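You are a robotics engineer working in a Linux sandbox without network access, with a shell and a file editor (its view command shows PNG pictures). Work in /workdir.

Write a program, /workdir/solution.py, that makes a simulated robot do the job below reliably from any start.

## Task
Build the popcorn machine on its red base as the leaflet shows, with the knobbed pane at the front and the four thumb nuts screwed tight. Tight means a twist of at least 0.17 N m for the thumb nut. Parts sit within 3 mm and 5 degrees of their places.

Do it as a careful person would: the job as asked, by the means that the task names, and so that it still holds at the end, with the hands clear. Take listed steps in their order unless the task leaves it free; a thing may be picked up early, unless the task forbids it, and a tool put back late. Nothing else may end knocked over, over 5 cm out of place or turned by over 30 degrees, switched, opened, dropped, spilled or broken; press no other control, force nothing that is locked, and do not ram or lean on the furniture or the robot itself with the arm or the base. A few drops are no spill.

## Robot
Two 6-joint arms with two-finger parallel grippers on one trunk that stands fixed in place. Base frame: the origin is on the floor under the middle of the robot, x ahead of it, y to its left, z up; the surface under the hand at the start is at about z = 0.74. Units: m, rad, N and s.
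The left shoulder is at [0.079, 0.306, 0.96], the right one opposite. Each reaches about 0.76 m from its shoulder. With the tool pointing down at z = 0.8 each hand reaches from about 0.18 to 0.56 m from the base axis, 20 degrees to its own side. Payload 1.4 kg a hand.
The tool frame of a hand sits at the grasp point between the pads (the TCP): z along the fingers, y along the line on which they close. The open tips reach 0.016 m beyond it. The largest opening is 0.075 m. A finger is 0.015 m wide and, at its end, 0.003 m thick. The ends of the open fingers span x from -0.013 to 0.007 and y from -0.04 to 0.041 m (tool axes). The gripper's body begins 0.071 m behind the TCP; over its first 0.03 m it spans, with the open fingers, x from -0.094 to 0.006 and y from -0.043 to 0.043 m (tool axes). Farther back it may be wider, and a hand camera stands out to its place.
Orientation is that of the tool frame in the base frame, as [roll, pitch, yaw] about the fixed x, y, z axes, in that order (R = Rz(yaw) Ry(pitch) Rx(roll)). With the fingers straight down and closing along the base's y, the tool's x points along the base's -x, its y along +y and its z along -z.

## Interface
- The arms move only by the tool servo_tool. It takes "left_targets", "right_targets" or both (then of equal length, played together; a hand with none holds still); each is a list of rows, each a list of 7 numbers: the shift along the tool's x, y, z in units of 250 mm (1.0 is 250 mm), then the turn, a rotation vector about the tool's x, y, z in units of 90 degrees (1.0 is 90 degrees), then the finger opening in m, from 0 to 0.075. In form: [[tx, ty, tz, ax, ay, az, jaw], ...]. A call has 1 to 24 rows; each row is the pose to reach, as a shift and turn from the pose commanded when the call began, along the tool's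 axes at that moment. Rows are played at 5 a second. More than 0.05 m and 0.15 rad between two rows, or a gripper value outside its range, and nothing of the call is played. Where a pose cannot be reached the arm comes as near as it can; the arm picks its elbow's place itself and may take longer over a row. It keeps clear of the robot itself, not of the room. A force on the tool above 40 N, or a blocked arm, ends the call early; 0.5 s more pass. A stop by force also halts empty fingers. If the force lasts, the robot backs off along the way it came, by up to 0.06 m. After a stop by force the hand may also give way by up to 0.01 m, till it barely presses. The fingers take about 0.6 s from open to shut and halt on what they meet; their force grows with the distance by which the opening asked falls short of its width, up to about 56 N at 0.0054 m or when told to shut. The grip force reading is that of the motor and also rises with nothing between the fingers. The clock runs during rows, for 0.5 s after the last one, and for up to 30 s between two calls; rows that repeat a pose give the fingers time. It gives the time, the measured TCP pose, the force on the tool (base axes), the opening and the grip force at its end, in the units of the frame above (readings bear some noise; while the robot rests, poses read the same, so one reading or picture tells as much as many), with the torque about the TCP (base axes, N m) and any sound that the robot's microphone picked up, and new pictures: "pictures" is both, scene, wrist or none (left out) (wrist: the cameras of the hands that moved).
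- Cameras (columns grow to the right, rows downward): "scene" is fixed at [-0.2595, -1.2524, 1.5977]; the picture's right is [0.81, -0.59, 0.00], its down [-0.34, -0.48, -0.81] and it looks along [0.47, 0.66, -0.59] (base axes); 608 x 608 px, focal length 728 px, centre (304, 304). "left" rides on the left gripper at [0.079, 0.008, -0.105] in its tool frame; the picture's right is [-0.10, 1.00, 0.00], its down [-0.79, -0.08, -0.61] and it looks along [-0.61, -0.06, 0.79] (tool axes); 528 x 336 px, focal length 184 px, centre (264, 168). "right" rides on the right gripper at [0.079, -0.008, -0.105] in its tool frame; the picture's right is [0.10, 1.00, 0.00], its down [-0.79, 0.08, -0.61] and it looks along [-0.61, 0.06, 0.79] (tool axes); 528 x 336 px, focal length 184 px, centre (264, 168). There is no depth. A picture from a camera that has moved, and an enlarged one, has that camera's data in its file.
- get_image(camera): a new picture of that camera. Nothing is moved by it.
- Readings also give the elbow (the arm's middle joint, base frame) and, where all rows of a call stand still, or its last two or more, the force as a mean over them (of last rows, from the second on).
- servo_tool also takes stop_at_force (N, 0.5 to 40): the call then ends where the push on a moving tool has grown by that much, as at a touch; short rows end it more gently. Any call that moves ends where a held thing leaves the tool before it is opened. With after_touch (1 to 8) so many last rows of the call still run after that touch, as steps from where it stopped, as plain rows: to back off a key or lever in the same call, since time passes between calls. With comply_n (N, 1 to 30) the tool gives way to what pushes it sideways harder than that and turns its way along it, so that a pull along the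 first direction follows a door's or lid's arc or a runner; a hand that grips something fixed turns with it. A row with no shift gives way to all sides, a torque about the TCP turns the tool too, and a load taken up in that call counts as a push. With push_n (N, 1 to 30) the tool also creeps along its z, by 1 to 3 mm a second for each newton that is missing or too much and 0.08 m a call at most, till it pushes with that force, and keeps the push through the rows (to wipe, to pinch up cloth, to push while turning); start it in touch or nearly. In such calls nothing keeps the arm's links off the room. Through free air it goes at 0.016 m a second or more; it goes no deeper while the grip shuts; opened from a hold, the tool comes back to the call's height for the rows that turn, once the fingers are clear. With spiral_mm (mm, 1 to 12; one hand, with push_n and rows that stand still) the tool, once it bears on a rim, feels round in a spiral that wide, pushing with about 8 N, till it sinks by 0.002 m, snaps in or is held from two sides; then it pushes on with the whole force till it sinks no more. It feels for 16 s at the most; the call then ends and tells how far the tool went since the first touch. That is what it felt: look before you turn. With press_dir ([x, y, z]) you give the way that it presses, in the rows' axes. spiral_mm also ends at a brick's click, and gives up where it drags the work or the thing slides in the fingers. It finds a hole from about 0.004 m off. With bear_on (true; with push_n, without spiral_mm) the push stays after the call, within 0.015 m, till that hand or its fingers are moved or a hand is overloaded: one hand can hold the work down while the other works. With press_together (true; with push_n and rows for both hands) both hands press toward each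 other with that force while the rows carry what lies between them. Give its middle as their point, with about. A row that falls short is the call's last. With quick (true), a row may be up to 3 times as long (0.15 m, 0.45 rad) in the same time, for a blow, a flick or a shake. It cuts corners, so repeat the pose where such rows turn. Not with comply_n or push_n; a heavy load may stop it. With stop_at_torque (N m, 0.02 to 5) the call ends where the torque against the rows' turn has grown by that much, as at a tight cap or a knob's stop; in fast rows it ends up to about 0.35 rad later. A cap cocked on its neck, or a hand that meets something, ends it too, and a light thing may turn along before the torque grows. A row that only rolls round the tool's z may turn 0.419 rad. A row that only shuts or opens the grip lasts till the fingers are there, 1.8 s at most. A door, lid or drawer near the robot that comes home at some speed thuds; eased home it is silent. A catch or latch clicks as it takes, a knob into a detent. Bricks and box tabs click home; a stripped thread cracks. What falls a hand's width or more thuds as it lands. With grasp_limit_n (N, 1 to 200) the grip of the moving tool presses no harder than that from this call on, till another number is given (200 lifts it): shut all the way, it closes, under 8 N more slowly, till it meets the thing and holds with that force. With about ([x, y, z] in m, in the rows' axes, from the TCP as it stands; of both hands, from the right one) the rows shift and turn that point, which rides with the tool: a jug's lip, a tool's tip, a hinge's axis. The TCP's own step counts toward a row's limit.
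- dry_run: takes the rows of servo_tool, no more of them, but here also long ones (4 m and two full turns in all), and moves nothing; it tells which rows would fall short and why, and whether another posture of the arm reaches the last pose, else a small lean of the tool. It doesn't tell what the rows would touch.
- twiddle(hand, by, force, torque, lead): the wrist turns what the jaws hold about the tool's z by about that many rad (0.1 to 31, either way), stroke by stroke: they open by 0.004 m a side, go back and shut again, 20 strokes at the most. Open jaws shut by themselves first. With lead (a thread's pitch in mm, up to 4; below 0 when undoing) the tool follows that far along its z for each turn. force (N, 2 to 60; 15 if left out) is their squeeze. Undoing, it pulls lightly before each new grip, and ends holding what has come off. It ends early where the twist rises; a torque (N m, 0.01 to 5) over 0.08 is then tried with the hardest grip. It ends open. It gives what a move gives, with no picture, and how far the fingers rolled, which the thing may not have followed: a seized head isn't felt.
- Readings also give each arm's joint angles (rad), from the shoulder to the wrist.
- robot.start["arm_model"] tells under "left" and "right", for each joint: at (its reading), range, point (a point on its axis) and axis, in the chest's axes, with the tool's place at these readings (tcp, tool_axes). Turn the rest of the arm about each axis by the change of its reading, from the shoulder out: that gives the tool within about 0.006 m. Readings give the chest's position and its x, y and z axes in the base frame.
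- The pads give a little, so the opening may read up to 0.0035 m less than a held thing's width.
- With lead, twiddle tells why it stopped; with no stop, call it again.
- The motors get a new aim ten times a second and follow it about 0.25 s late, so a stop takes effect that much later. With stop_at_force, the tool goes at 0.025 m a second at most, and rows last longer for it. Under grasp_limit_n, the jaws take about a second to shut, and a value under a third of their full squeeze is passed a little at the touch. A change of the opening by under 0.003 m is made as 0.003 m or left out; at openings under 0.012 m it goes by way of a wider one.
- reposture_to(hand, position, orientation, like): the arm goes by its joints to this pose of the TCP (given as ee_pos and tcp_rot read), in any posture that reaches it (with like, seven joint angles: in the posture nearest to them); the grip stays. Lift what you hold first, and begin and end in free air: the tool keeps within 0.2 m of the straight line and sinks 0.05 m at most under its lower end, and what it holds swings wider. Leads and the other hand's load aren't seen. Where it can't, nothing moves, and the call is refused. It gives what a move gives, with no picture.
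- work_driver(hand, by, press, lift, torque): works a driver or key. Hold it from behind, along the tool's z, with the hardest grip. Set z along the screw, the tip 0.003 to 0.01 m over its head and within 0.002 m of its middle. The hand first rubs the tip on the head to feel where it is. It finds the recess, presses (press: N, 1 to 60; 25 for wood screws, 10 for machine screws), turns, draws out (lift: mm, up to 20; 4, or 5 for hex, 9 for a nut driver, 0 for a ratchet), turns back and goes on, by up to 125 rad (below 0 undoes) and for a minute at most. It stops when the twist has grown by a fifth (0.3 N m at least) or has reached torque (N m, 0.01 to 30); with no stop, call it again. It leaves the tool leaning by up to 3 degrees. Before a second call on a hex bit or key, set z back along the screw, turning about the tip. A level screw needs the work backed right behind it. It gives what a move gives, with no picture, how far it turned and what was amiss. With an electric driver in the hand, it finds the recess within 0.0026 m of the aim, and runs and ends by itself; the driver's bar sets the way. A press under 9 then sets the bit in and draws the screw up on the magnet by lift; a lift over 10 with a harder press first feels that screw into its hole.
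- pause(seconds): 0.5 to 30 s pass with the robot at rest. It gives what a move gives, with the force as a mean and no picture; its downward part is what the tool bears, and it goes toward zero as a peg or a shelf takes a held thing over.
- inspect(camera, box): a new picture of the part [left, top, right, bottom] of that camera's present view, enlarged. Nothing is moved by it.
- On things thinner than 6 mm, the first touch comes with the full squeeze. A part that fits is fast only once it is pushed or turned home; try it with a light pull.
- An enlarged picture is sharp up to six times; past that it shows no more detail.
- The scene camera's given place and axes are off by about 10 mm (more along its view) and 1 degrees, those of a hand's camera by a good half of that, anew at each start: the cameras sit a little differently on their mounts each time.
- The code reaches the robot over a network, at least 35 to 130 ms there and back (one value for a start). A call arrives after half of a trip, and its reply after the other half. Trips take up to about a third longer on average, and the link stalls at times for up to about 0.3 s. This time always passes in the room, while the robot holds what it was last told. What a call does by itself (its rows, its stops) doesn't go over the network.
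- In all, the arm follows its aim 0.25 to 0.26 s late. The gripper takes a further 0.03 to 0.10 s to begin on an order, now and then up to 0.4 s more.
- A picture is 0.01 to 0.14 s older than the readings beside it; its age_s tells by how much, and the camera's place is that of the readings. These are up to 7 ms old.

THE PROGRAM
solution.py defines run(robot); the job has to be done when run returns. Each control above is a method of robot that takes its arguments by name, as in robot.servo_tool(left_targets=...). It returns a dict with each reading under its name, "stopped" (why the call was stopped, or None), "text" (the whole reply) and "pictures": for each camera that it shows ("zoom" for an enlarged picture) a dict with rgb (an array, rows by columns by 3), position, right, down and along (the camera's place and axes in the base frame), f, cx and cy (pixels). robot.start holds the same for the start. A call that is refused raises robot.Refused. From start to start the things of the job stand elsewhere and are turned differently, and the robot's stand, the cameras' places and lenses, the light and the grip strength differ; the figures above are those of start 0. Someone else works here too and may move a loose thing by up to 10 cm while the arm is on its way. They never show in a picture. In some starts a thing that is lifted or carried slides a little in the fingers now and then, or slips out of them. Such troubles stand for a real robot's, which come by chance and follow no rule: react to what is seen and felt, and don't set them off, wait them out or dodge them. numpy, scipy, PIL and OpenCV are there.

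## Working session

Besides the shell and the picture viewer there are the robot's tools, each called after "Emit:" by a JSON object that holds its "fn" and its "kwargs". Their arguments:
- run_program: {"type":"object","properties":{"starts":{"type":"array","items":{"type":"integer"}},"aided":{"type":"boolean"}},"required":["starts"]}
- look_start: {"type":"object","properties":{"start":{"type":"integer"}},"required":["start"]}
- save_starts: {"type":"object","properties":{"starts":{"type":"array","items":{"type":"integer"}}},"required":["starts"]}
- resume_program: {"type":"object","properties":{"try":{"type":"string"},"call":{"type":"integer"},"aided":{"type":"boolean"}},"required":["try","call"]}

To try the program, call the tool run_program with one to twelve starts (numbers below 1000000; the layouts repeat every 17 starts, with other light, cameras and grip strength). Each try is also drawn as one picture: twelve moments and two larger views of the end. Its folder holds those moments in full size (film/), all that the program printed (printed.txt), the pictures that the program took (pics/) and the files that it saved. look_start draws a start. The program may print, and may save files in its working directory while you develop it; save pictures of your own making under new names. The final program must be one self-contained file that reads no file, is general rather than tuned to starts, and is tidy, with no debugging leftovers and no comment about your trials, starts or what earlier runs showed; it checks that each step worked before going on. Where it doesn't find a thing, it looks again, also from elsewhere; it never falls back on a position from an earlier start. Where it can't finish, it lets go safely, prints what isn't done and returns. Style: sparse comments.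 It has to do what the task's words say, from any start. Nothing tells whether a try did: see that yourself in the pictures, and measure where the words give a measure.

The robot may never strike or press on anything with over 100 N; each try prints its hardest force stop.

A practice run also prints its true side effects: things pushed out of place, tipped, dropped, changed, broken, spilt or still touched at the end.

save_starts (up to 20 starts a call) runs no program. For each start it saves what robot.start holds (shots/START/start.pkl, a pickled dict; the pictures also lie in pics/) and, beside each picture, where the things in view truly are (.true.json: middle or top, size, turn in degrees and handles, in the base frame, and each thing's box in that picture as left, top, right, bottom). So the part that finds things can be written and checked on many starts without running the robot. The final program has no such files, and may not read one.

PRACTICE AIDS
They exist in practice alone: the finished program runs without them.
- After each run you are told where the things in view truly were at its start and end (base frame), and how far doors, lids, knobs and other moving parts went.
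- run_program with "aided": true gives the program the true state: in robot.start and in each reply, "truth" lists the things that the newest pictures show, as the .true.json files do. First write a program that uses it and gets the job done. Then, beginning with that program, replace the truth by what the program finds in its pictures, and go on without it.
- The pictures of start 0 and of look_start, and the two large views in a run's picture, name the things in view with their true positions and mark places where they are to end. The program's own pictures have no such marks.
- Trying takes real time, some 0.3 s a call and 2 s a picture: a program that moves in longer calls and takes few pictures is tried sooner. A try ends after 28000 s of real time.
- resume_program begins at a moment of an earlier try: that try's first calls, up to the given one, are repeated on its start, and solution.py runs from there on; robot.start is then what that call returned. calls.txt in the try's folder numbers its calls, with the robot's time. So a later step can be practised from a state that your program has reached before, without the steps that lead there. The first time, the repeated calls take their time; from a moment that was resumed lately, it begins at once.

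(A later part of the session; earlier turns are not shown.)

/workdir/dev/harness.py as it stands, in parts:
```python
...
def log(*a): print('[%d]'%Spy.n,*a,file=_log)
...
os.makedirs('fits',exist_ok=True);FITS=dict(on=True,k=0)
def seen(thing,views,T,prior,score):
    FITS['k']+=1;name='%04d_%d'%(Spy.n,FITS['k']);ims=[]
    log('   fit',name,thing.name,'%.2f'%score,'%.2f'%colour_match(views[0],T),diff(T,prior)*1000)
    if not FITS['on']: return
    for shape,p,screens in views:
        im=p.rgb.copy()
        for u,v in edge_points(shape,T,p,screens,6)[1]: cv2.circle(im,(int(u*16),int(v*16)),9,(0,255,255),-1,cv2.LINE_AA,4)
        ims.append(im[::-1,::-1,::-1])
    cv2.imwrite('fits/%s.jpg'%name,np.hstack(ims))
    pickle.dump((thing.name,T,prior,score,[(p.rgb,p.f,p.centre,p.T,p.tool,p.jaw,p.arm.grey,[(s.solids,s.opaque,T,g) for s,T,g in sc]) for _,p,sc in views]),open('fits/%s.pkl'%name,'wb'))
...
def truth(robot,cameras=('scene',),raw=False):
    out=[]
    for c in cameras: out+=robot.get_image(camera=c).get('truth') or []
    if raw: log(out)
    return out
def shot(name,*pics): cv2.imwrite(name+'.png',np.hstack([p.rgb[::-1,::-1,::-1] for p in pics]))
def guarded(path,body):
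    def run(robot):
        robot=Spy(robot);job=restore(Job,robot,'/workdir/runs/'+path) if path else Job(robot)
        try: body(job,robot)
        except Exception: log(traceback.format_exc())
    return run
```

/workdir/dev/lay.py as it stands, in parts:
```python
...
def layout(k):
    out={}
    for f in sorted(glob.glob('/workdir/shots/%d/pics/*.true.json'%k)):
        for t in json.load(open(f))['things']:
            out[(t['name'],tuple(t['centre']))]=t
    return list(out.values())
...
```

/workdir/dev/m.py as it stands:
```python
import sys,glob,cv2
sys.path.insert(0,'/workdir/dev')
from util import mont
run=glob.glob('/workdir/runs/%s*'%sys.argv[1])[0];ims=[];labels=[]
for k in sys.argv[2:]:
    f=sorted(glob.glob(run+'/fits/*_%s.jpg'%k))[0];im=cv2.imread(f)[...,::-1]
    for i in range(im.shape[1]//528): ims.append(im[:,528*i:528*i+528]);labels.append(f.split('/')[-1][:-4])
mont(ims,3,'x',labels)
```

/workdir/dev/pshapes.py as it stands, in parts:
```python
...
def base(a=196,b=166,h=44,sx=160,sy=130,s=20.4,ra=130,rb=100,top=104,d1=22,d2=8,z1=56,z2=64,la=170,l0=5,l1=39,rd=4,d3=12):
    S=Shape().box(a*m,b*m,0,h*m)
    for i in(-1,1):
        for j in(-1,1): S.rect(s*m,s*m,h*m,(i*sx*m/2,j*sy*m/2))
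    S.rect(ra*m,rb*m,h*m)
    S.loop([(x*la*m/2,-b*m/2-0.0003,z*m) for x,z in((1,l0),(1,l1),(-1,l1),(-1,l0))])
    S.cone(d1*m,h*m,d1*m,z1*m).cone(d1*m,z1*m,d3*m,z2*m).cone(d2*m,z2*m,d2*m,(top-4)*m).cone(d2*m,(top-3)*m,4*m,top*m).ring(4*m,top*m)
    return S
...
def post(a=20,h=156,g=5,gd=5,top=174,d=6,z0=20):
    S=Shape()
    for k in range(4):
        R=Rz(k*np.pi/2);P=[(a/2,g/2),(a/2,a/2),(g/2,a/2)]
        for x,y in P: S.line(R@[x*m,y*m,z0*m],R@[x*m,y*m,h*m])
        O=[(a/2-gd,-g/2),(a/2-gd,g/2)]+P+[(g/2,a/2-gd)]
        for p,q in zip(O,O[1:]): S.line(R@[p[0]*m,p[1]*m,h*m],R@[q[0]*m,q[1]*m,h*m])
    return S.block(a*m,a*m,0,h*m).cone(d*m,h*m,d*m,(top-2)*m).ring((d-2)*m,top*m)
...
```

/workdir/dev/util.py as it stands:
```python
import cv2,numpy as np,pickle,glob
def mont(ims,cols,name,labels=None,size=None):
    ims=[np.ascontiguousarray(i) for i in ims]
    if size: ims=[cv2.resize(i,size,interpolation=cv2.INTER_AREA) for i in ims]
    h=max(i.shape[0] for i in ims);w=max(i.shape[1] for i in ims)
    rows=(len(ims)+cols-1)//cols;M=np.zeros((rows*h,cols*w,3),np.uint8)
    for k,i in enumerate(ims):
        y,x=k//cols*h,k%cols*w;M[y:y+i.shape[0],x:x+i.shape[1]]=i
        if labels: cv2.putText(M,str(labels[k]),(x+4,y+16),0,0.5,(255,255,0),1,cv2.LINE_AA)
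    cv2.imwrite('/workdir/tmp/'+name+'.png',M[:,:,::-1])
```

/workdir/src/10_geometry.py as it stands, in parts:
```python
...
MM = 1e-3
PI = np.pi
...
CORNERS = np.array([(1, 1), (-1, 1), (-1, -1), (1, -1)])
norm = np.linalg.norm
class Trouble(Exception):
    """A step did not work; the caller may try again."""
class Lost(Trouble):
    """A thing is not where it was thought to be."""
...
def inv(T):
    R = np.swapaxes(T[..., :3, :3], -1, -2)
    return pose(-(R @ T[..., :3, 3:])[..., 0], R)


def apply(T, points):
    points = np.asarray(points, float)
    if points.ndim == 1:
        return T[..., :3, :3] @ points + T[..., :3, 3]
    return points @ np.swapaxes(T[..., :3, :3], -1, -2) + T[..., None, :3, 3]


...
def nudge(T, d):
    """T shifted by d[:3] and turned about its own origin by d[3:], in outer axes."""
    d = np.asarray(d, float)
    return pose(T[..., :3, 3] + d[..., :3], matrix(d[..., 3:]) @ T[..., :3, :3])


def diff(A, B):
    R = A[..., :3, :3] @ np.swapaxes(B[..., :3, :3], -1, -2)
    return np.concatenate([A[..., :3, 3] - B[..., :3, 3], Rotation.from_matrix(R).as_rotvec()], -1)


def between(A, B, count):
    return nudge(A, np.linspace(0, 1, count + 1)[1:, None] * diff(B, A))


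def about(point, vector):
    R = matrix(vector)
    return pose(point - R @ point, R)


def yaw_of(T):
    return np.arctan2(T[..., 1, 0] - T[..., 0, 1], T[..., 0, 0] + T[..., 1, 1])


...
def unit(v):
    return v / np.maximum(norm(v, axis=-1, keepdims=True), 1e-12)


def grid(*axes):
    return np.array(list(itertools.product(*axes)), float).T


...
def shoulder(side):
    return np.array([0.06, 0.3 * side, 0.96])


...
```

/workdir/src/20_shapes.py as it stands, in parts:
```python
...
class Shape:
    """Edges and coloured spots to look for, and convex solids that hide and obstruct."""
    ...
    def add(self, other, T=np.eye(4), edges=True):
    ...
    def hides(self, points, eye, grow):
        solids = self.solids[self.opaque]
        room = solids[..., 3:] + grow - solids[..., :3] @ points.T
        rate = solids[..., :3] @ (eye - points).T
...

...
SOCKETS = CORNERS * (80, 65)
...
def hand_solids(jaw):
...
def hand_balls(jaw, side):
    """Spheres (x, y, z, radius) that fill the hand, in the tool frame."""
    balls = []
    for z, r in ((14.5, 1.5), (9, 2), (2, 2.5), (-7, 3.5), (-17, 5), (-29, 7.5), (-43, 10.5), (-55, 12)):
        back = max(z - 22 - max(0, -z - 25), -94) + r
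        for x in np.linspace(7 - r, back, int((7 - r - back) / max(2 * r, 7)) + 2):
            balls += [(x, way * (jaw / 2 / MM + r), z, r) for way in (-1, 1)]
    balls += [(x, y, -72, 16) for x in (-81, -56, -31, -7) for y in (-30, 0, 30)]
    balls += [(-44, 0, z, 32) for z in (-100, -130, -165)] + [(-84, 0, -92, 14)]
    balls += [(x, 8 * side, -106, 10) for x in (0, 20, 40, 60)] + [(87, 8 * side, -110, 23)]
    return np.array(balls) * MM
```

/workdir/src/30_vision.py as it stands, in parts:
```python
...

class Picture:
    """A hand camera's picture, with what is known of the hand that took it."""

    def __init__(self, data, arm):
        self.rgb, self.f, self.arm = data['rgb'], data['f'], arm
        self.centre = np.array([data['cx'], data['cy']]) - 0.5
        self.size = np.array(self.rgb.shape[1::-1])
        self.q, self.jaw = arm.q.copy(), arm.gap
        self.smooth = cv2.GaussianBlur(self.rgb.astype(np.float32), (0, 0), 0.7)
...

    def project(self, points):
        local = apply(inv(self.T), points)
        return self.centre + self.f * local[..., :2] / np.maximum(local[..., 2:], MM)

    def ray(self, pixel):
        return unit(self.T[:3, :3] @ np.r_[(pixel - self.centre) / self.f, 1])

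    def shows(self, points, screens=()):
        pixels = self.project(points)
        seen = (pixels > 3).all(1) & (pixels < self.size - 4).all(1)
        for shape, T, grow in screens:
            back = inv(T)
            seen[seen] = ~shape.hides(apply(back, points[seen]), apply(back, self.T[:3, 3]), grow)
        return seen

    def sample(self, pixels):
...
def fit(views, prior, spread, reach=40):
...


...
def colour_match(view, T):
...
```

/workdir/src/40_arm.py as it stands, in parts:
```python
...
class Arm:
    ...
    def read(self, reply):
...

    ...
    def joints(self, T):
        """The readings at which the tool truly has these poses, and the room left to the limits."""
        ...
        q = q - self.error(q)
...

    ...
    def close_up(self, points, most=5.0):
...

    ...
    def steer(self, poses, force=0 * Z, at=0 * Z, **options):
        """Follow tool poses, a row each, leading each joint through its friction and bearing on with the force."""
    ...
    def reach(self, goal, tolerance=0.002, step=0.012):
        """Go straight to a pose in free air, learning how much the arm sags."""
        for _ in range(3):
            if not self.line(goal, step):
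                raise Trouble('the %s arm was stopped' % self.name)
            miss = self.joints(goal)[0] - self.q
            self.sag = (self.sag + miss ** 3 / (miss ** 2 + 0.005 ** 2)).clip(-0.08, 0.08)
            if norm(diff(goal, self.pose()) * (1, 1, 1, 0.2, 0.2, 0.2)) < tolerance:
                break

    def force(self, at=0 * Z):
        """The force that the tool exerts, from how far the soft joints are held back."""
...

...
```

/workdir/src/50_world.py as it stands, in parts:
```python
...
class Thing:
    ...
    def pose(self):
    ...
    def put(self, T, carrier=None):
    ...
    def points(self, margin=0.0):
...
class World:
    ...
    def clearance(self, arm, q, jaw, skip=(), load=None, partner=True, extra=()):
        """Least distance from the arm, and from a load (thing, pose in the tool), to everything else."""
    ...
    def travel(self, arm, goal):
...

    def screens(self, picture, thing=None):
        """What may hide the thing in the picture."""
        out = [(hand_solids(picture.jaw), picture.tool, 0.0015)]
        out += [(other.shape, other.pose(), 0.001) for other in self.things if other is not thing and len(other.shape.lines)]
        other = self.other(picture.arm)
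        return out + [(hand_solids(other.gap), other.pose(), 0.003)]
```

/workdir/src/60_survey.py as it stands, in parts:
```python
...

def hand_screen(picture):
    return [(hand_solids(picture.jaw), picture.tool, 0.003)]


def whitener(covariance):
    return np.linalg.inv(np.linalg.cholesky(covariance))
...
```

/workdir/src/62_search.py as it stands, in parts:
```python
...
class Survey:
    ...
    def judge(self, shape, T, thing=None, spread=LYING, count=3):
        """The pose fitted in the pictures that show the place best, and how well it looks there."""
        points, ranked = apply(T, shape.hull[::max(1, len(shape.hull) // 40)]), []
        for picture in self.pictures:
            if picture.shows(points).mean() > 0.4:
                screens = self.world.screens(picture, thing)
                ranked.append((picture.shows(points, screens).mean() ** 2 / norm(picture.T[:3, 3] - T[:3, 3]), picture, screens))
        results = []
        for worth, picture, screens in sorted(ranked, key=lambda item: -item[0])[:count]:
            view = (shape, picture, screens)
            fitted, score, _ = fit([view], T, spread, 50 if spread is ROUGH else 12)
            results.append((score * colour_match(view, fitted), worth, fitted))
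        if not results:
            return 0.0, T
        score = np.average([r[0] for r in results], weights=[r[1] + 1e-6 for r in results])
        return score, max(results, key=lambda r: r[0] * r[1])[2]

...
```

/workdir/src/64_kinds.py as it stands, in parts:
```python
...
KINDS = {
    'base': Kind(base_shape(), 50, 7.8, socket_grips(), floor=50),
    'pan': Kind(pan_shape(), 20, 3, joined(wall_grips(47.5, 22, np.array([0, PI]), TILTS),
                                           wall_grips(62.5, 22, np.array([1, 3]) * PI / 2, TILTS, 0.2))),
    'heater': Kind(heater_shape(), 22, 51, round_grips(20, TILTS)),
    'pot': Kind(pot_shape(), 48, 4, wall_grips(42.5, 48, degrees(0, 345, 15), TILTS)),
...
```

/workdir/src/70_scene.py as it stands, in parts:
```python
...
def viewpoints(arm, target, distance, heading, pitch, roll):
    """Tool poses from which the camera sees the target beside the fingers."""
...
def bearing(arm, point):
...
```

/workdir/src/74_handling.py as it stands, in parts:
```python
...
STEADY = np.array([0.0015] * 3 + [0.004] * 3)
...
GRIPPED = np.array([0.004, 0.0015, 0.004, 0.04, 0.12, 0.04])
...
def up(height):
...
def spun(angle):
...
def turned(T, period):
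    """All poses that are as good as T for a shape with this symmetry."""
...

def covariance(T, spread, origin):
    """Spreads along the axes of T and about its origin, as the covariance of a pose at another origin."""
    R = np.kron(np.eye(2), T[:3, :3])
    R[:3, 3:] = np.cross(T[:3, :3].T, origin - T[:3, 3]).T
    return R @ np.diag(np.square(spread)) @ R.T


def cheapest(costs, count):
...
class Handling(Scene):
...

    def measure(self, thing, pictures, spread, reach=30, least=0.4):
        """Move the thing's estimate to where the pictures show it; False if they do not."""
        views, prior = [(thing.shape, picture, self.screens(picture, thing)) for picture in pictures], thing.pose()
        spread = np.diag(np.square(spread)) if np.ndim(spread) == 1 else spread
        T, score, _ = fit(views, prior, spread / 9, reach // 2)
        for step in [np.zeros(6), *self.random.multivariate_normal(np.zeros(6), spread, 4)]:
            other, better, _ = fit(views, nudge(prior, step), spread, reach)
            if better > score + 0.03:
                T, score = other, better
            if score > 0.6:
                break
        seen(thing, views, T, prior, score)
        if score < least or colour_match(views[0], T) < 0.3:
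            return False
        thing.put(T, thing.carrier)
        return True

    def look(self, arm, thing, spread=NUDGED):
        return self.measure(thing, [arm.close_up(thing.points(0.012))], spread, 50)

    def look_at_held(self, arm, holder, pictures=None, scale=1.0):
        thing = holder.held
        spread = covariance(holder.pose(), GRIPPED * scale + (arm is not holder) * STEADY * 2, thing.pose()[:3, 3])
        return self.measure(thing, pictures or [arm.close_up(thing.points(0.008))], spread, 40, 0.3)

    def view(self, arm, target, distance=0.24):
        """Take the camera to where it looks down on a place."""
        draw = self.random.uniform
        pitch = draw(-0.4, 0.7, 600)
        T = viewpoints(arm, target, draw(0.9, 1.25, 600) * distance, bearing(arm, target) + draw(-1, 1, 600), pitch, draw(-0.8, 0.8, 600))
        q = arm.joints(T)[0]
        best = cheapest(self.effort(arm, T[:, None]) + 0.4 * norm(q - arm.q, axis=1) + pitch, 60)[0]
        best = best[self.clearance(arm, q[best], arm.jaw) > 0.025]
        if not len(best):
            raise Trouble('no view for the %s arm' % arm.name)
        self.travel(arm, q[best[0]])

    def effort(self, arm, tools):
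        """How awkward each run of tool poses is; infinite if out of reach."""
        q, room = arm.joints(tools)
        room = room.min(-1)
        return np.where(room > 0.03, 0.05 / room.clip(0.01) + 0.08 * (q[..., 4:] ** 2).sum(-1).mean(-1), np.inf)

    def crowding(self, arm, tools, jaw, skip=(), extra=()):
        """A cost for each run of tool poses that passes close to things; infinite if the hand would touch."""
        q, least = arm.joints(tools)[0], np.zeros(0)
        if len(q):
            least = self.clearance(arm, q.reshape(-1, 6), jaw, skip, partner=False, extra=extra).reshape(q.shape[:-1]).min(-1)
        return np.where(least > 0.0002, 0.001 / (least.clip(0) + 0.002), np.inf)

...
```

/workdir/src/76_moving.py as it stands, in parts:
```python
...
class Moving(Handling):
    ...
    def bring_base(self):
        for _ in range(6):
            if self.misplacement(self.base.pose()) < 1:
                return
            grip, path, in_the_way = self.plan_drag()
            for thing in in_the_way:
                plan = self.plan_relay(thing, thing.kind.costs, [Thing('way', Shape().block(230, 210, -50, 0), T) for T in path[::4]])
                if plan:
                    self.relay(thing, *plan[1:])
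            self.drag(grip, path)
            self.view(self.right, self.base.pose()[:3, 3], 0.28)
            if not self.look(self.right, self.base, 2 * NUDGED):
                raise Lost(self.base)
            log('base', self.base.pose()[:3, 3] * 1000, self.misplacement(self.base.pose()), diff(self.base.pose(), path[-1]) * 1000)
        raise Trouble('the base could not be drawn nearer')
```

Emit:
{"fn": "resume_program", "kwargs": {"try": "022_start7", "call": 301, "aided": true}}

```text
start 7: the program ran to its end; ended at 382 s after 28 calls; force stops 0; side effects: pm post0 is still touched; picture: runs/023_start7/film.png
truly, at the start (base frame, m): popcorn machine base middle [0.574, -0.171, 0.792], turned -108.0 degrees; steel pan middle [0.383, -0.592, 0.75], turned 5.0 degrees; heater ring middle [0.351, -0.47, 0.751], turned -53.0 degrees; popping pot middle [0.685, -0.371, 0.764], turned -122.0 degrees; brass stirrer middle [0.353, -0.232, 0.757], turned 79.0 degrees; popping pot lid middle [0.488, -0.381, 0.755], turned -95.0 degrees; corner post middle [0.44, 0.205, 0.833], turned -90.0 degrees; corner post middle [0.5, 0.205, 0.833], turned -90.0 degrees; corner post middle [0.56, 0.205, 0.833], turned -90.0 degrees; corner post middle [0.62, 0.205, 0.833], turned -90.0 degrees; wide pane middle [0.63, 0.05, 0.809], turned -90.0 degrees; narrow pane middle [0.58, 0.05, 0.809], turned -90.0 degrees; narrow pane middle [0.53, 0.05, 0.809], turned -90.0 degrees; serving pane middle [0.474, 0.05, 0.809], turned -90.0 degrees; machine roof middle [0.618, -0.587, 0.754], turned 108.0 degrees; popcorn sign middle [0.43, 0.05, 0.784], turned -90.0 degrees
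truly, at the end (base frame, m): popcorn machine base middle [0.418, -0.235, 0.792], turned -126.0 degrees; steel pan middle [0.42, -0.237, 0.798], turned 55.0 degrees; heater ring middle [0.421, -0.236, 0.802], turned 15.0 degrees; popping pot middle [0.421, -0.235, 0.837], turned -136.0 degrees; popping pot lid middle [0.426, -0.235, 0.874], turned -87.0 degrees; corner post middle [0.521, -0.21, 0.882], turned -127.0 degrees; corner post middle [0.5, 0.205, 0.833], turned -90.0 degrees; corner post middle [0.56, 0.205, 0.833], turned -90.0 degrees; corner post middle [0.62, 0.205, 0.833], turned -90.0 degrees; wide pane middle [0.63, 0.05, 0.809], turned -90.0 degrees; narrow pane middle [0.58, 0.05, 0.809], turned -90.0 degrees; narrow pane middle [0.53, 0.05, 0.809], turned -90.0 degrees; serving pane middle [0.474, 0.05, 0.809], turned -90.0 degrees; machine roof middle [0.618, -0.587, 0.754], turned 108.0 degrees; popcorn sign middle [0.43, 0.05, 0.784], turned -90.0 degrees; kernel cup middle [0.344, -0.086, 0.761], turned 116.0 degrees
```

```bash
cd /workdir && cat runs/023_start7/log.txt | cut -c1-200
```

```text
[301] direct post 1.25
[304]    fit 0304_1 post 0.79 0.51 [-9.3 -3.7  2.3 -1.5  7.9 26.1]
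[309]    fit 0309_2 post 0.78 0.51 [ 0.1  1.  -0.1 -0.7  0.6 -0.2]
[316]    fit 0316_3 post 0.90 0.62 [-0.2  3.5  0.6 25.9 -0.  -4.3]
[316] grip [ -1.5  -0.2 126.8] [ 0.8  0.  -0.5] 0.0198
[321]    fit 0321_4 base 0.85 0.50 [ 0.4  0.5  0.9  0.1 -0.9  0.5]
[321]    fit 0321_5 post 0.73 0.53 [-0.2 -0.3  0.2 -3.4 -0.3  2.3]
[321] hover [-0.8  2.1  1.2 12.5  2.9  0.4]
[324]    fit 0324_6 base 0.81 0.50 [-1.2  0.9 -0.1  1.5  2.2 -0.8]
[324]    fit 0324_7 post 0.74 0.53 [-0.  -0.   0.1 -1.3  0.2  0.6]
[324] hover [ 1.6  0.4 -0.4  2.2 -7.8  1.8]
[329] CHECKPOINT hover time 382
```

```bash
cd /workdir && python dev/m.py 023 1 2 3 6 7 && python -c "
import cv2,numpy as np
a=cv2.imread('tmp/x.png');b=cv2.imread('runs/023_start7/foot.png');cv2.imwrite('tmp/x.png',np.vstack([a,b]))"
```

```text
(no output)
```

View /workdir/tmp/x.png

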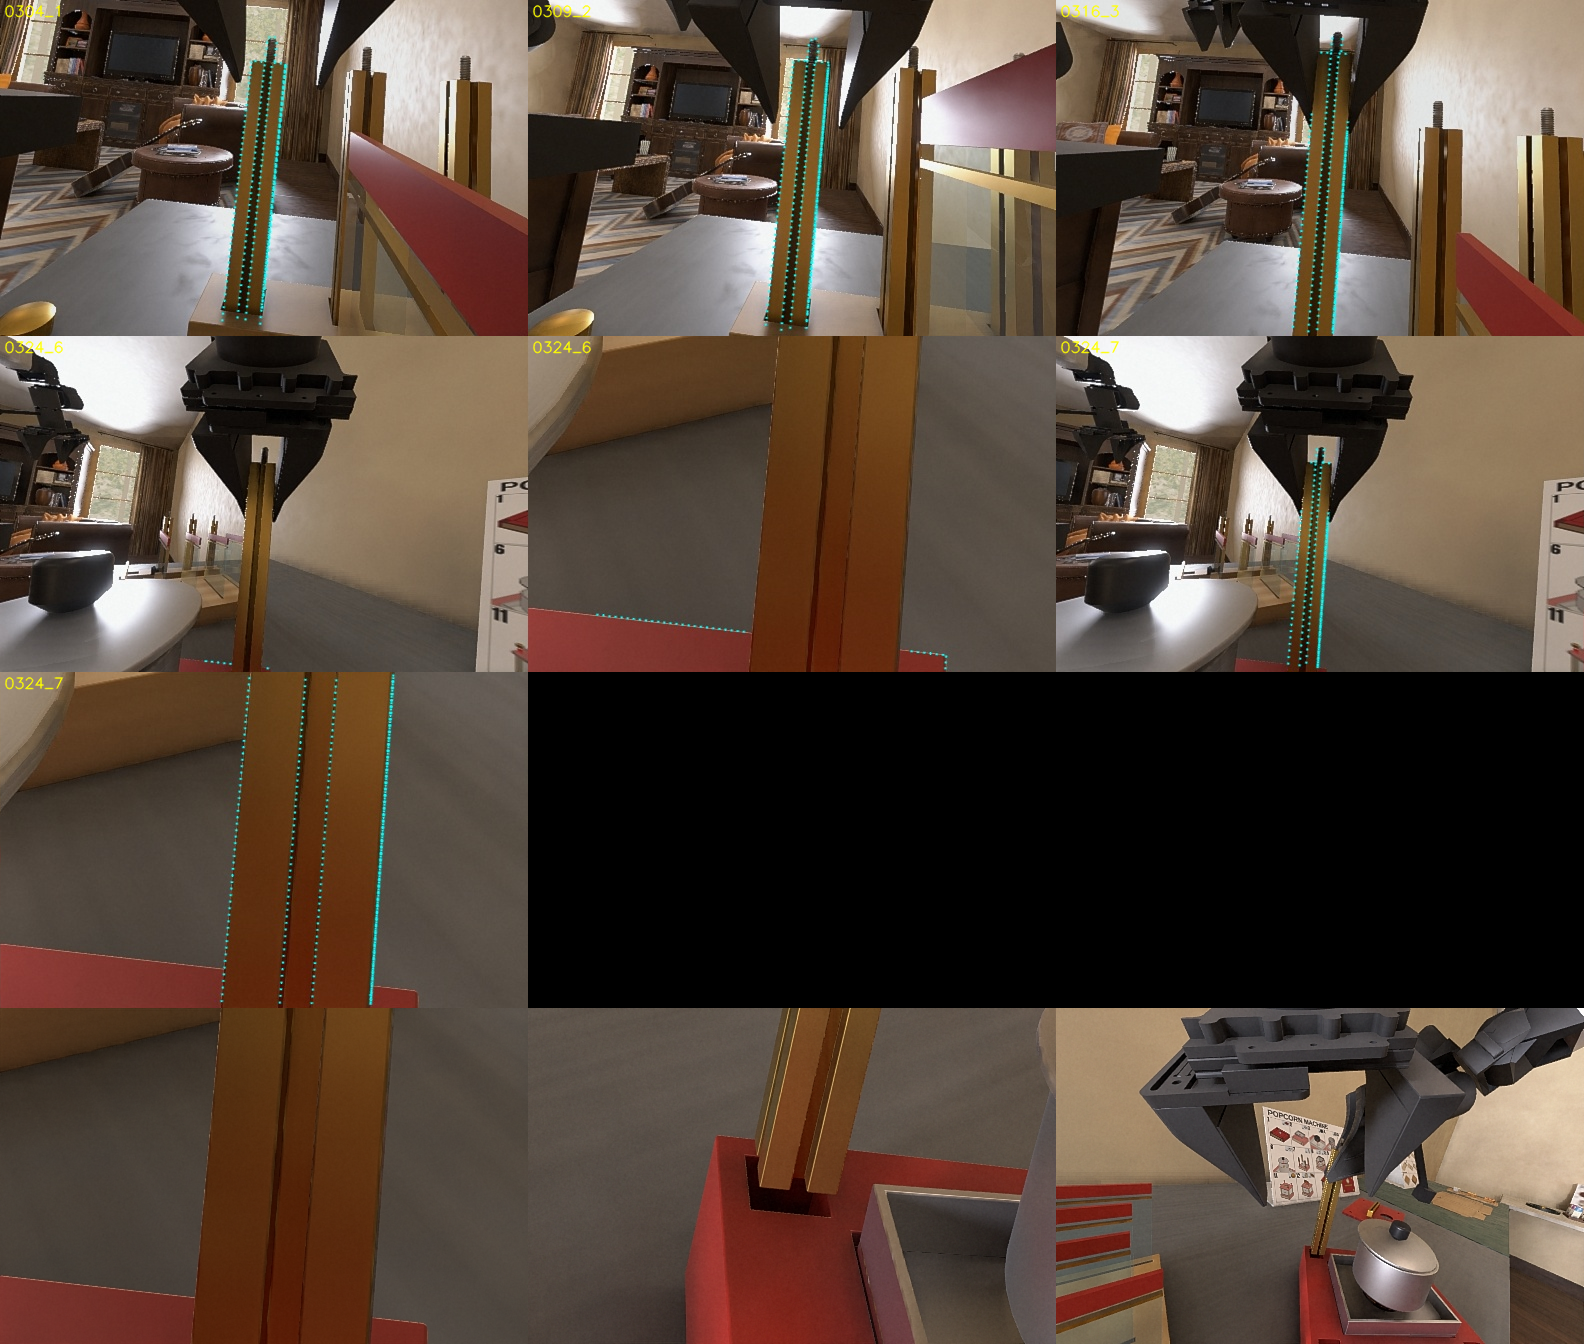

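```bash
cd /workdir
python - <<'EOF'
p='/workdir/src/20_shapes.py';s=open(p).read()
s=s.replace('''    balls += [(x, y, -72, 16) for x in (-81, -56, -31, -7) for y in (-30, 0, 30)]
    balls += [(-44, 0, z, 32) for z in (-100, -130, -165)] + [(-84, 0, -92, 14)]
    balls += [(x, 8 * side, -106, 10) for x in (0, 20, 40, 60)] + [(87, 8 * side, -110, 23)]
''','''    balls += [(x, y, -73, 20) for x in (-81, -56, -31, -7) for y in (-30, 0, 30)]
    balls += [(-44, 0, z, 36) for z in (-100, -130, -165)] + [(-84, 0, -92, 18)]
    balls += [(x, 8 * side, -106, 14) for x in (0, 20, 40, 60)] + [(87, 8 * side, -110, 29)]
''')
open(p,'w').write(s)
p='/workdir/src/50_world.py';s=open(p).read()
s=s.replace('''    def screens(self, picture, thing=None):
        """What may hide the thing in the picture."""
        out = [(hand_solids(picture.jaw), picture.tool, 0.0015)]
        out += [(other.shape, other.pose(), 0.001) for other in self.things if other is not thing and len(other.shape.lines)]
        other = self.other(picture.arm)
        return out + [(hand_solids(other.gap), other.pose(), 0.003)]
''','''    def screens(self, arm, *things):
        """What may hide these things from the arm's camera, apart from its own hand."""
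        out = [(other.shape, other.pose(), 0.001) for other in self.things if other not in things and len(other.shape.lines)]
        return out + [(hand_solids(self.other(arm).gap), self.other(arm).pose(), 0.003)]

    def views(self, shape, pictures, *things):
        return [(shape, picture, hand_screen(picture, 0.0015) + self.screens(picture.arm, *things)) for picture in pictures]
''')
open(p,'w').write(s)
p='/workdir/src/60_survey.py';s=open(p).read()
s=s.replace('''def hand_screen(picture):
    return [(hand_solids(picture.jaw), picture.tool, 0.003)]


''','')
open(p,'w').write(s)
p='/workdir/src/30_vision.py';s=open(p).read()
s=s.replace('''        for shape, T, grow in screens:
            back = inv(T)
            seen[seen] = ~shape.hides(apply(back, points[seen]), apply(back, self.T[:3, 3]), grow)
        return seen
''','''        seen[seen] = unhidden(points[seen], self.T[:3, 3], screens)
        return seen
''').replace('''class Picture:''','''def unhidden(points, eye, screens):
    seen = np.ones(len(points), bool)
    for shape, T, grow in screens:
        back = inv(T)
        seen[seen] = ~shape.hides(apply(back, points[seen]), apply(back, eye), grow)
    return seen


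def hand_screen(picture, grow=0.003):
    return [(hand_solids(picture.jaw), picture.tool, grow)]


class Picture:''')
open(p,'w').write(s)
p='/workdir/src/62_search.py';s=open(p).read()
s=s.replace("screens = self.world.screens(picture, thing)","screens = hand_screen(picture) + self.world.screens(picture.arm, thing)")
open(p,'w').write(s)
p='/workdir/src/74_handling.py';s=open(p).read()
a=s.index('    def measure');b=s.index('    def look(')
s=s[:a]+'''    def match(self, views, prior, spread, reach):
        """The best fit near the prior, with its score and covariance; a near fit is preferred."""
        spread = np.diag(np.square(spread)) if np.ndim(spread) == 1 else spread
        best = fit(views, prior, spread / 9, reach // 2)
        for step in [np.zeros(6), *self.random.multivariate_normal(np.zeros(6), spread, 4)]:
            other = fit(views, nudge(prior, step), spread, reach)
            if other[1] > best[1] + 0.03:
                best = other
            if best[1] > 0.6:
                break
        seen(views, best[0], prior, best[1])
        return best[0], best[1] * (colour_match(views[0], best[0]) > 0.3), 9 * np.linalg.inv(best[2])

    def measure(self, thing, pictures, spread, reach=30, least=0.4):
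        """Move the thing's estimate to where the pictures show it; False if they do not."""
        T, score, _ = self.match(self.views(thing.shape, pictures, thing), thing.pose(), spread, reach)
        if score > least:
            thing.put(T, thing.carrier)
        return score > least

'''+s[b:]
s=s.replace('''def covariance(T, spread, origin):
    """Spreads along the axes of T and about its origin, as the covariance of a pose at another origin."""
    R = np.kron(np.eye(2), T[:3, :3])
    R[:3, 3:] = np.cross(T[:3, :3].T, origin - T[:3, 3]).T
    return R @ np.diag(np.square(spread)) @ R.T
''','''def carried(covariance, T, origin):
    """A covariance along the axes of T and about its origin, as that of a pose at another origin."""
    R = np.kron(np.eye(2), T[:3, :3])
    R[:3, 3:] = np.cross(T[:3, :3].T, origin - T[:3, 3]).T
    return R @ covariance @ R.T
''').replace("spread = covariance(holder.pose(), GRIPPED * scale + (arm is not holder) * STEADY * 2, thing.pose()[:3, 3])","spread = carried(np.diag(GRIPPED * scale + (arm is not holder) * STEADY * 2) ** 2, holder.pose(), thing.pose()[:3, 3])")
a=s.index('    def view(');b=s.index('    def effort')
s=s[:a]+'''    def view(self, arm, points, distance=0.24, things=(), margin=0.025):
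        """Take the camera to where it looks down on points of these things, unhindered."""
        draw, target = self.random.uniform, points.mean(0)
        pitch, far = draw(-0.4, 0.9, 1500), draw(0.9, 2, 1500)
        T = viewpoints(arm, target, far * distance, bearing(arm, target) + draw(-1.2, 1.2, 1500), pitch, draw(-0.8, 0.8, 1500))
        q = arm.joints(T)[0]
        costs = 0.5 * self.effort(arm, T[:, None]) + 0.2 * norm(q - arm.q, axis=1) + 0.5 * pitch + 1.5 * far
        best = cheapest(costs, 120)[0]
        best = best[self.clearance(arm, q[best], arm.jaw) > margin] if len(best) else best
        if not len(best):
            raise Trouble('no view for the %s arm' % arm.name)
        screens = self.screens(arm, *things)
        hidden = [1 - unhidden(points, eye, screens).mean() for eye in (T[best] @ arm.mount)[:, :3, 3]]
        self.travel(arm, q[best[np.argmin(costs[best] + 3 * np.array(hidden))]])

'''+s[b:]
s=s.replace("0.001 / (least.clip(0) + 0.002)","0.002 / (least.clip(0) + 0.003)")
open(p,'w').write(s)
p='/workdir/src/76_moving.py';s=open(p).read()
s=s.replace("self.view(self.right, self.base.pose()[:3, 3], 0.28)","self.view(self.right, self.base.points(), 0.26, [self.base])")
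open(p,'w').write(s)
p='/workdir/dev/harness.py';s=open(p).read()
s=s.replace("def seen(thing,views,T,prior,score):\n","def seen(views,T,prior,score):\n    import types;thing=types.SimpleNamespace(name=next((n for n,k in KINDS.items() if k.shape is views[0][0]),'frame')+'/'+views[0][1].arm.name[0])\n")
open(p,'w').write(s)
EOF
cat > src/78_assembly.py <<'EOF'
# ---------------------------------------------------------------- fitting the parts

SLACK = np.diag([0.0002] * 3 + [0.001] * 3) ** 2


def around(point, size):
    return point + grid(*[(-size, size)] * 3).T


def circling(count, turns):
    angles = np.arange(count) * 2 * PI * turns / count
    return np.c_[np.cos(angles), np.sin(angles), 0 * angles] * np.minimum(1, np.arange(count)[::-1, None] / 3)


class Fitting(Moving):
    """Fits the part in the right hand; poses and forces are in the base's frame, points in the part's."""

    def where(self):
        return inv(self.base.pose()) @ self.right.held.pose()

    def tool_for(self, T):
        return self.base.pose() @ T @ inv(self.right.held.local)

    def bear(self, poses, force=0 * Z, at=0 * Z):
        if not self.right.steer(self.tool_for(poses), force @ self.base.pose()[:3, :3].T, apply(self.right.held.local, at)):
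            raise Trouble('the right arm was stopped')

    def frame(self):
        """The fitted parts that serve as landmarks, and their shape in the base's frame."""
        parts, shape = [self.base], Shape().add(self.base.shape)
        for thing in self.things:
            if thing.carrier is self.base and thing.name in ('post', 'roof'):
                parts.append(thing)
                shape.add(thing.shape, thing.local)
        return parts, shape

    def sight(self, at=0 * Z):
        """Measure where the base lies relative to the held part, with both cameras."""
        thing, (parts, shape), found = self.right.held, self.frame(), []
        for arm in (self.right, self.left):
            whole = np.concatenate([part.points(0.008) for part in (*parts, thing)])
            pictures = [arm.close_up(whole), arm.close_up(around(apply(thing.pose(), at), 0.022))]
            if arm is self.right:
                self.look_at_held(arm, arm, pictures, 0.7)
                shift, doubt = np.eye(4), 0 * SLACK
            else:
                T, score, doubt = self.match(self.views(thing.shape, pictures, thing), thing.pose(), 4 * STEADY, 40)
                if score < 0.35:
                    break
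                shift, doubt = thing.pose() @ inv(T), carried(doubt + SLACK, pose(T[:3, 3]), self.base.pose()[:3, 3])
                for picture in pictures:
                    picture.shift(shift)
            T, score, own = self.match(self.views(shape, pictures, *parts), self.base.pose(), 2 * STEADY, 30)
            if score > 0.4:
                found.append((T, own + doubt + SLACK))
        if not found:
            raise Lost(self.base)
        (T, doubt), (other, other_doubt) = found[0], found[-1]
        log('   sight', diff(other, T) * 1000, np.sqrt(np.diag(doubt)) * 1000, np.sqrt(np.diag(other_doubt)) * 1000)
        self.base.put(nudge(T, doubt @ np.linalg.solve(doubt + other_doubt, diff(other, T))))

    def hover(self, wanted, at=0 * Z, tolerance=0.002):
        """Bring the held part to a pose, by sight."""
        thing = self.right.held
        for _ in range(4):
            self.right.reach(self.tool_for(wanted), 0.004)
            self.sight(at)
            if not thing.shape.period:
                thing.local = thing.local @ spun(yaw_of(inv(self.where()) @ wanted))
            miss = diff(self.where() @ pose(at), wanted @ pose(at))
            log('hover', miss * 1000)
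            if norm(miss * (1, 1, 0.5, 0.05, 0.05, 0.05)) < tolerance:
                break

    def tuck(self, rim, way):
        """Start a square foot in its socket: lean it, dip the low corner in, slide that home and straighten up."""
        corner, toward = 0.01 * way, rim[:3, :3] @ unit(way)
        leaning = rim @ about(corner, np.cross(Z, unit(way)) * 0.14)
        short = pose(-0.004 * toward) @ leaning
        self.hover(up(0.003) @ short, corner)
        self.bear(between(up(0.003) @ short, up(-0.002) @ short, 6), np.linspace(0, -1.5, 6)[:, None] * Z, corner)
        log('  landed', (apply(self.where(), corner) - apply(rim, corner)) * 1000, toward, self.right.force())
        self.bear(between(up(-0.002) @ short, up(-0.003) @ leaning, 8), np.linspace(0.2, 1.5, 8)[:, None] * toward - 1.5 * Z, corner)
        log('  slid', (apply(self.where(), corner) - apply(rim, corner)) * 1000)
        twist = spun(0.025 * circling(16, 4)[:, 0])
        self.bear(between(up(-0.003) @ leaning, up(-0.006) @ rim, 16) @ twist, np.linspace(1.2, 0.3, 16)[:, None] * toward - 2 * Z, corner)
        log('  straight', diff(self.where(), rim) * 1000)

    def sink(self, goal, sway):
        """Lower the held part to its goal, circling where it sticks; True once it is there."""
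        for strength in (0.3, 0.6, 1, 1):
            height = self.where()[2, 3] - goal[2, 3]
            steps = np.r_[np.linspace(height, 0, 3 + int(max(height, 0) / 0.008))[1:], np.zeros(8)]
            rounds = circling(len(steps), len(steps) / 6)
            self.bear(up(steps) @ goal @ spun(0.02 * strength * rounds[:, 0]), rounds * sway * strength - (2 + 2 * strength) * Z)
            log('  sunk', diff(self.where(), goal) * 1000)
            if self.where()[2, 3] - goal[2, 3] < 0.002:
                return True
        return False
EOF
python - <<'EOF'
p='/workdir/src/30_vision.py';s=open(p).read()
s=s.replace('''    def project(self, points):''','''    def shift(self, T):
        self.tool, self.T = T @ self.tool, T @ self.T

    def project(self, points):''').replace('''    def ray(self, pixel):
        return unit(self.T[:3, :3] @ np.r_[(pixel - self.centre) / self.f, 1])

''','')
open(p,'w').write(s)
EOF
cat > src/80_job.py <<'EOF'


class Job(Fitting):
    pass
EOF
sed -i '1s/^/\n\n/' src/78_assembly.py; head -4 src/78_assembly.py; tail -3 src/76_moving.py | cat -A | tail -2 | cut -c1-50
cat > dev/w_a.py <<'EOF'
def body(job,robot):
    arm=job.right;post=arm.held
    s=sorted(SOCKETS,key=lambda s:-norm(apply(job.base.pose(),np.r_[s,0]*MM)-shoulder(-1)))[0]
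    goals=turned(pose(np.r_[s,-27]*MM),PI/2);goal=goals[abs(yaw_of(inv(goals)@job.where())).argmin()]
    job.view(job.left,around(post.pose()[:3,3],.012),.2,[post,job.base],.04)
    heading=inv(post.local)[:3,2];ways=[np.r_[c,0] for c in CORNERS if c@heading[:2]>0.1]
    for k in range(4):
        job.tuck(up(.027)@goal,ways[k%2]*1.)
        log('RESULT',job.sink(goal,1.))
        job.sight();log('seen',diff(job.where(),goal)*1000)
        log([(x['centre'],x['tilt'],x['yaw']) for x in truth(robot) if 'post' in x['name'] and x['centre'][1]<0])
        job.bear(between(job.where(),up(.04)@goal,8))
run=guarded('023_start7/cp_hover.pkl',body)
EOF
./build.sh w_a.py
```

```text
# ---------------------------------------------------------------- fitting the parts

$
$
1846
```

Emit:
{"fn": "resume_program", "kwargs": {"try": "023_start7", "call": 329, "aided": true}}

```text
start 7: the program ran to its end; ended at 470 s after 96 calls; force stops 0; side effects: pm post0 is still touched; picture: runs/024_start7/film.png
truly, at the start (base frame, m): popcorn machine base middle [0.574, -0.171, 0.792], turned -108.0 degrees; steel pan middle [0.383, -0.592, 0.75], turned 5.0 degrees; heater ring middle [0.351, -0.47, 0.751], turned -53.0 degrees; popping pot middle [0.685, -0.371, 0.764], turned -122.0 degrees; brass stirrer middle [0.353, -0.232, 0.757], turned 79.0 degrees; popping pot lid middle [0.488, -0.381, 0.755], turned -95.0 degrees; corner post middle [0.44, 0.205, 0.833], turned -90.0 degrees; corner post middle [0.5, 0.205, 0.833], turned -90.0 degrees; corner post middle [0.56, 0.205, 0.833], turned -90.0 degrees; corner post middle [0.62, 0.205, 0.833], turned -90.0 degrees; wide pane middle [0.63, 0.05, 0.809], turned -90.0 degrees; narrow pane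 middle [0.58, 0.05, 0.809], turned -90.0 degrees; narrow pane middle [0.53, 0.05, 0.809], turned -90.0 degrees; serving pane middle [0.474, 0.05, 0.809], turned -90.0 degrees; machine roof middle [0.618, -0.587, 0.754], turned 108.0 degrees; popcorn sign middle [0.43, 0.05, 0.784], turned -90.0 degrees
truly, at the end (base frame, m): popcorn machine base middle [0.418, -0.235, 0.792], turned -126.0 degrees; steel pan middle [0.42, -0.237, 0.798], turned 55.0 degrees; heater ring middle [0.421, -0.236, 0.802], turned 15.0 degrees; popping pot middle [0.421, -0.235, 0.837], turned -136.0 degrees; popping pot lid middle [0.426, -0.235, 0.874], turned -87.0 degrees; corner post middle [0.52, -0.211, 0.883], turned -125.0 degrees; corner post middle [0.5, 0.205, 0.833], turned -90.0 degrees; corner post middle [0.56, 0.205, 0.833], turned -90.0 degrees; corner post middle [0.62, 0.205, 0.833], turned -90.0 degrees; wide pane middle [0.63, 0.05, 0.809], turned -90.0 degrees; narrow pane middle [0.58, 0.05, 0.809], turned -90.0 degrees; narrow pane middle [0.53, 0.05, 0.809], turned -90.0 degrees; serving pane middle [0.474, 0.05, 0.809], turned -90.0 degrees; machine roof middle [0.618, -0.587, 0.754], turned 108.0 degrees; popcorn sign middle [0.43, 0.05, 0.784], turned -90.0 degrees; kernel cup middle [0.344, -0.086, 0.761], turned 116.0 degrees
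```

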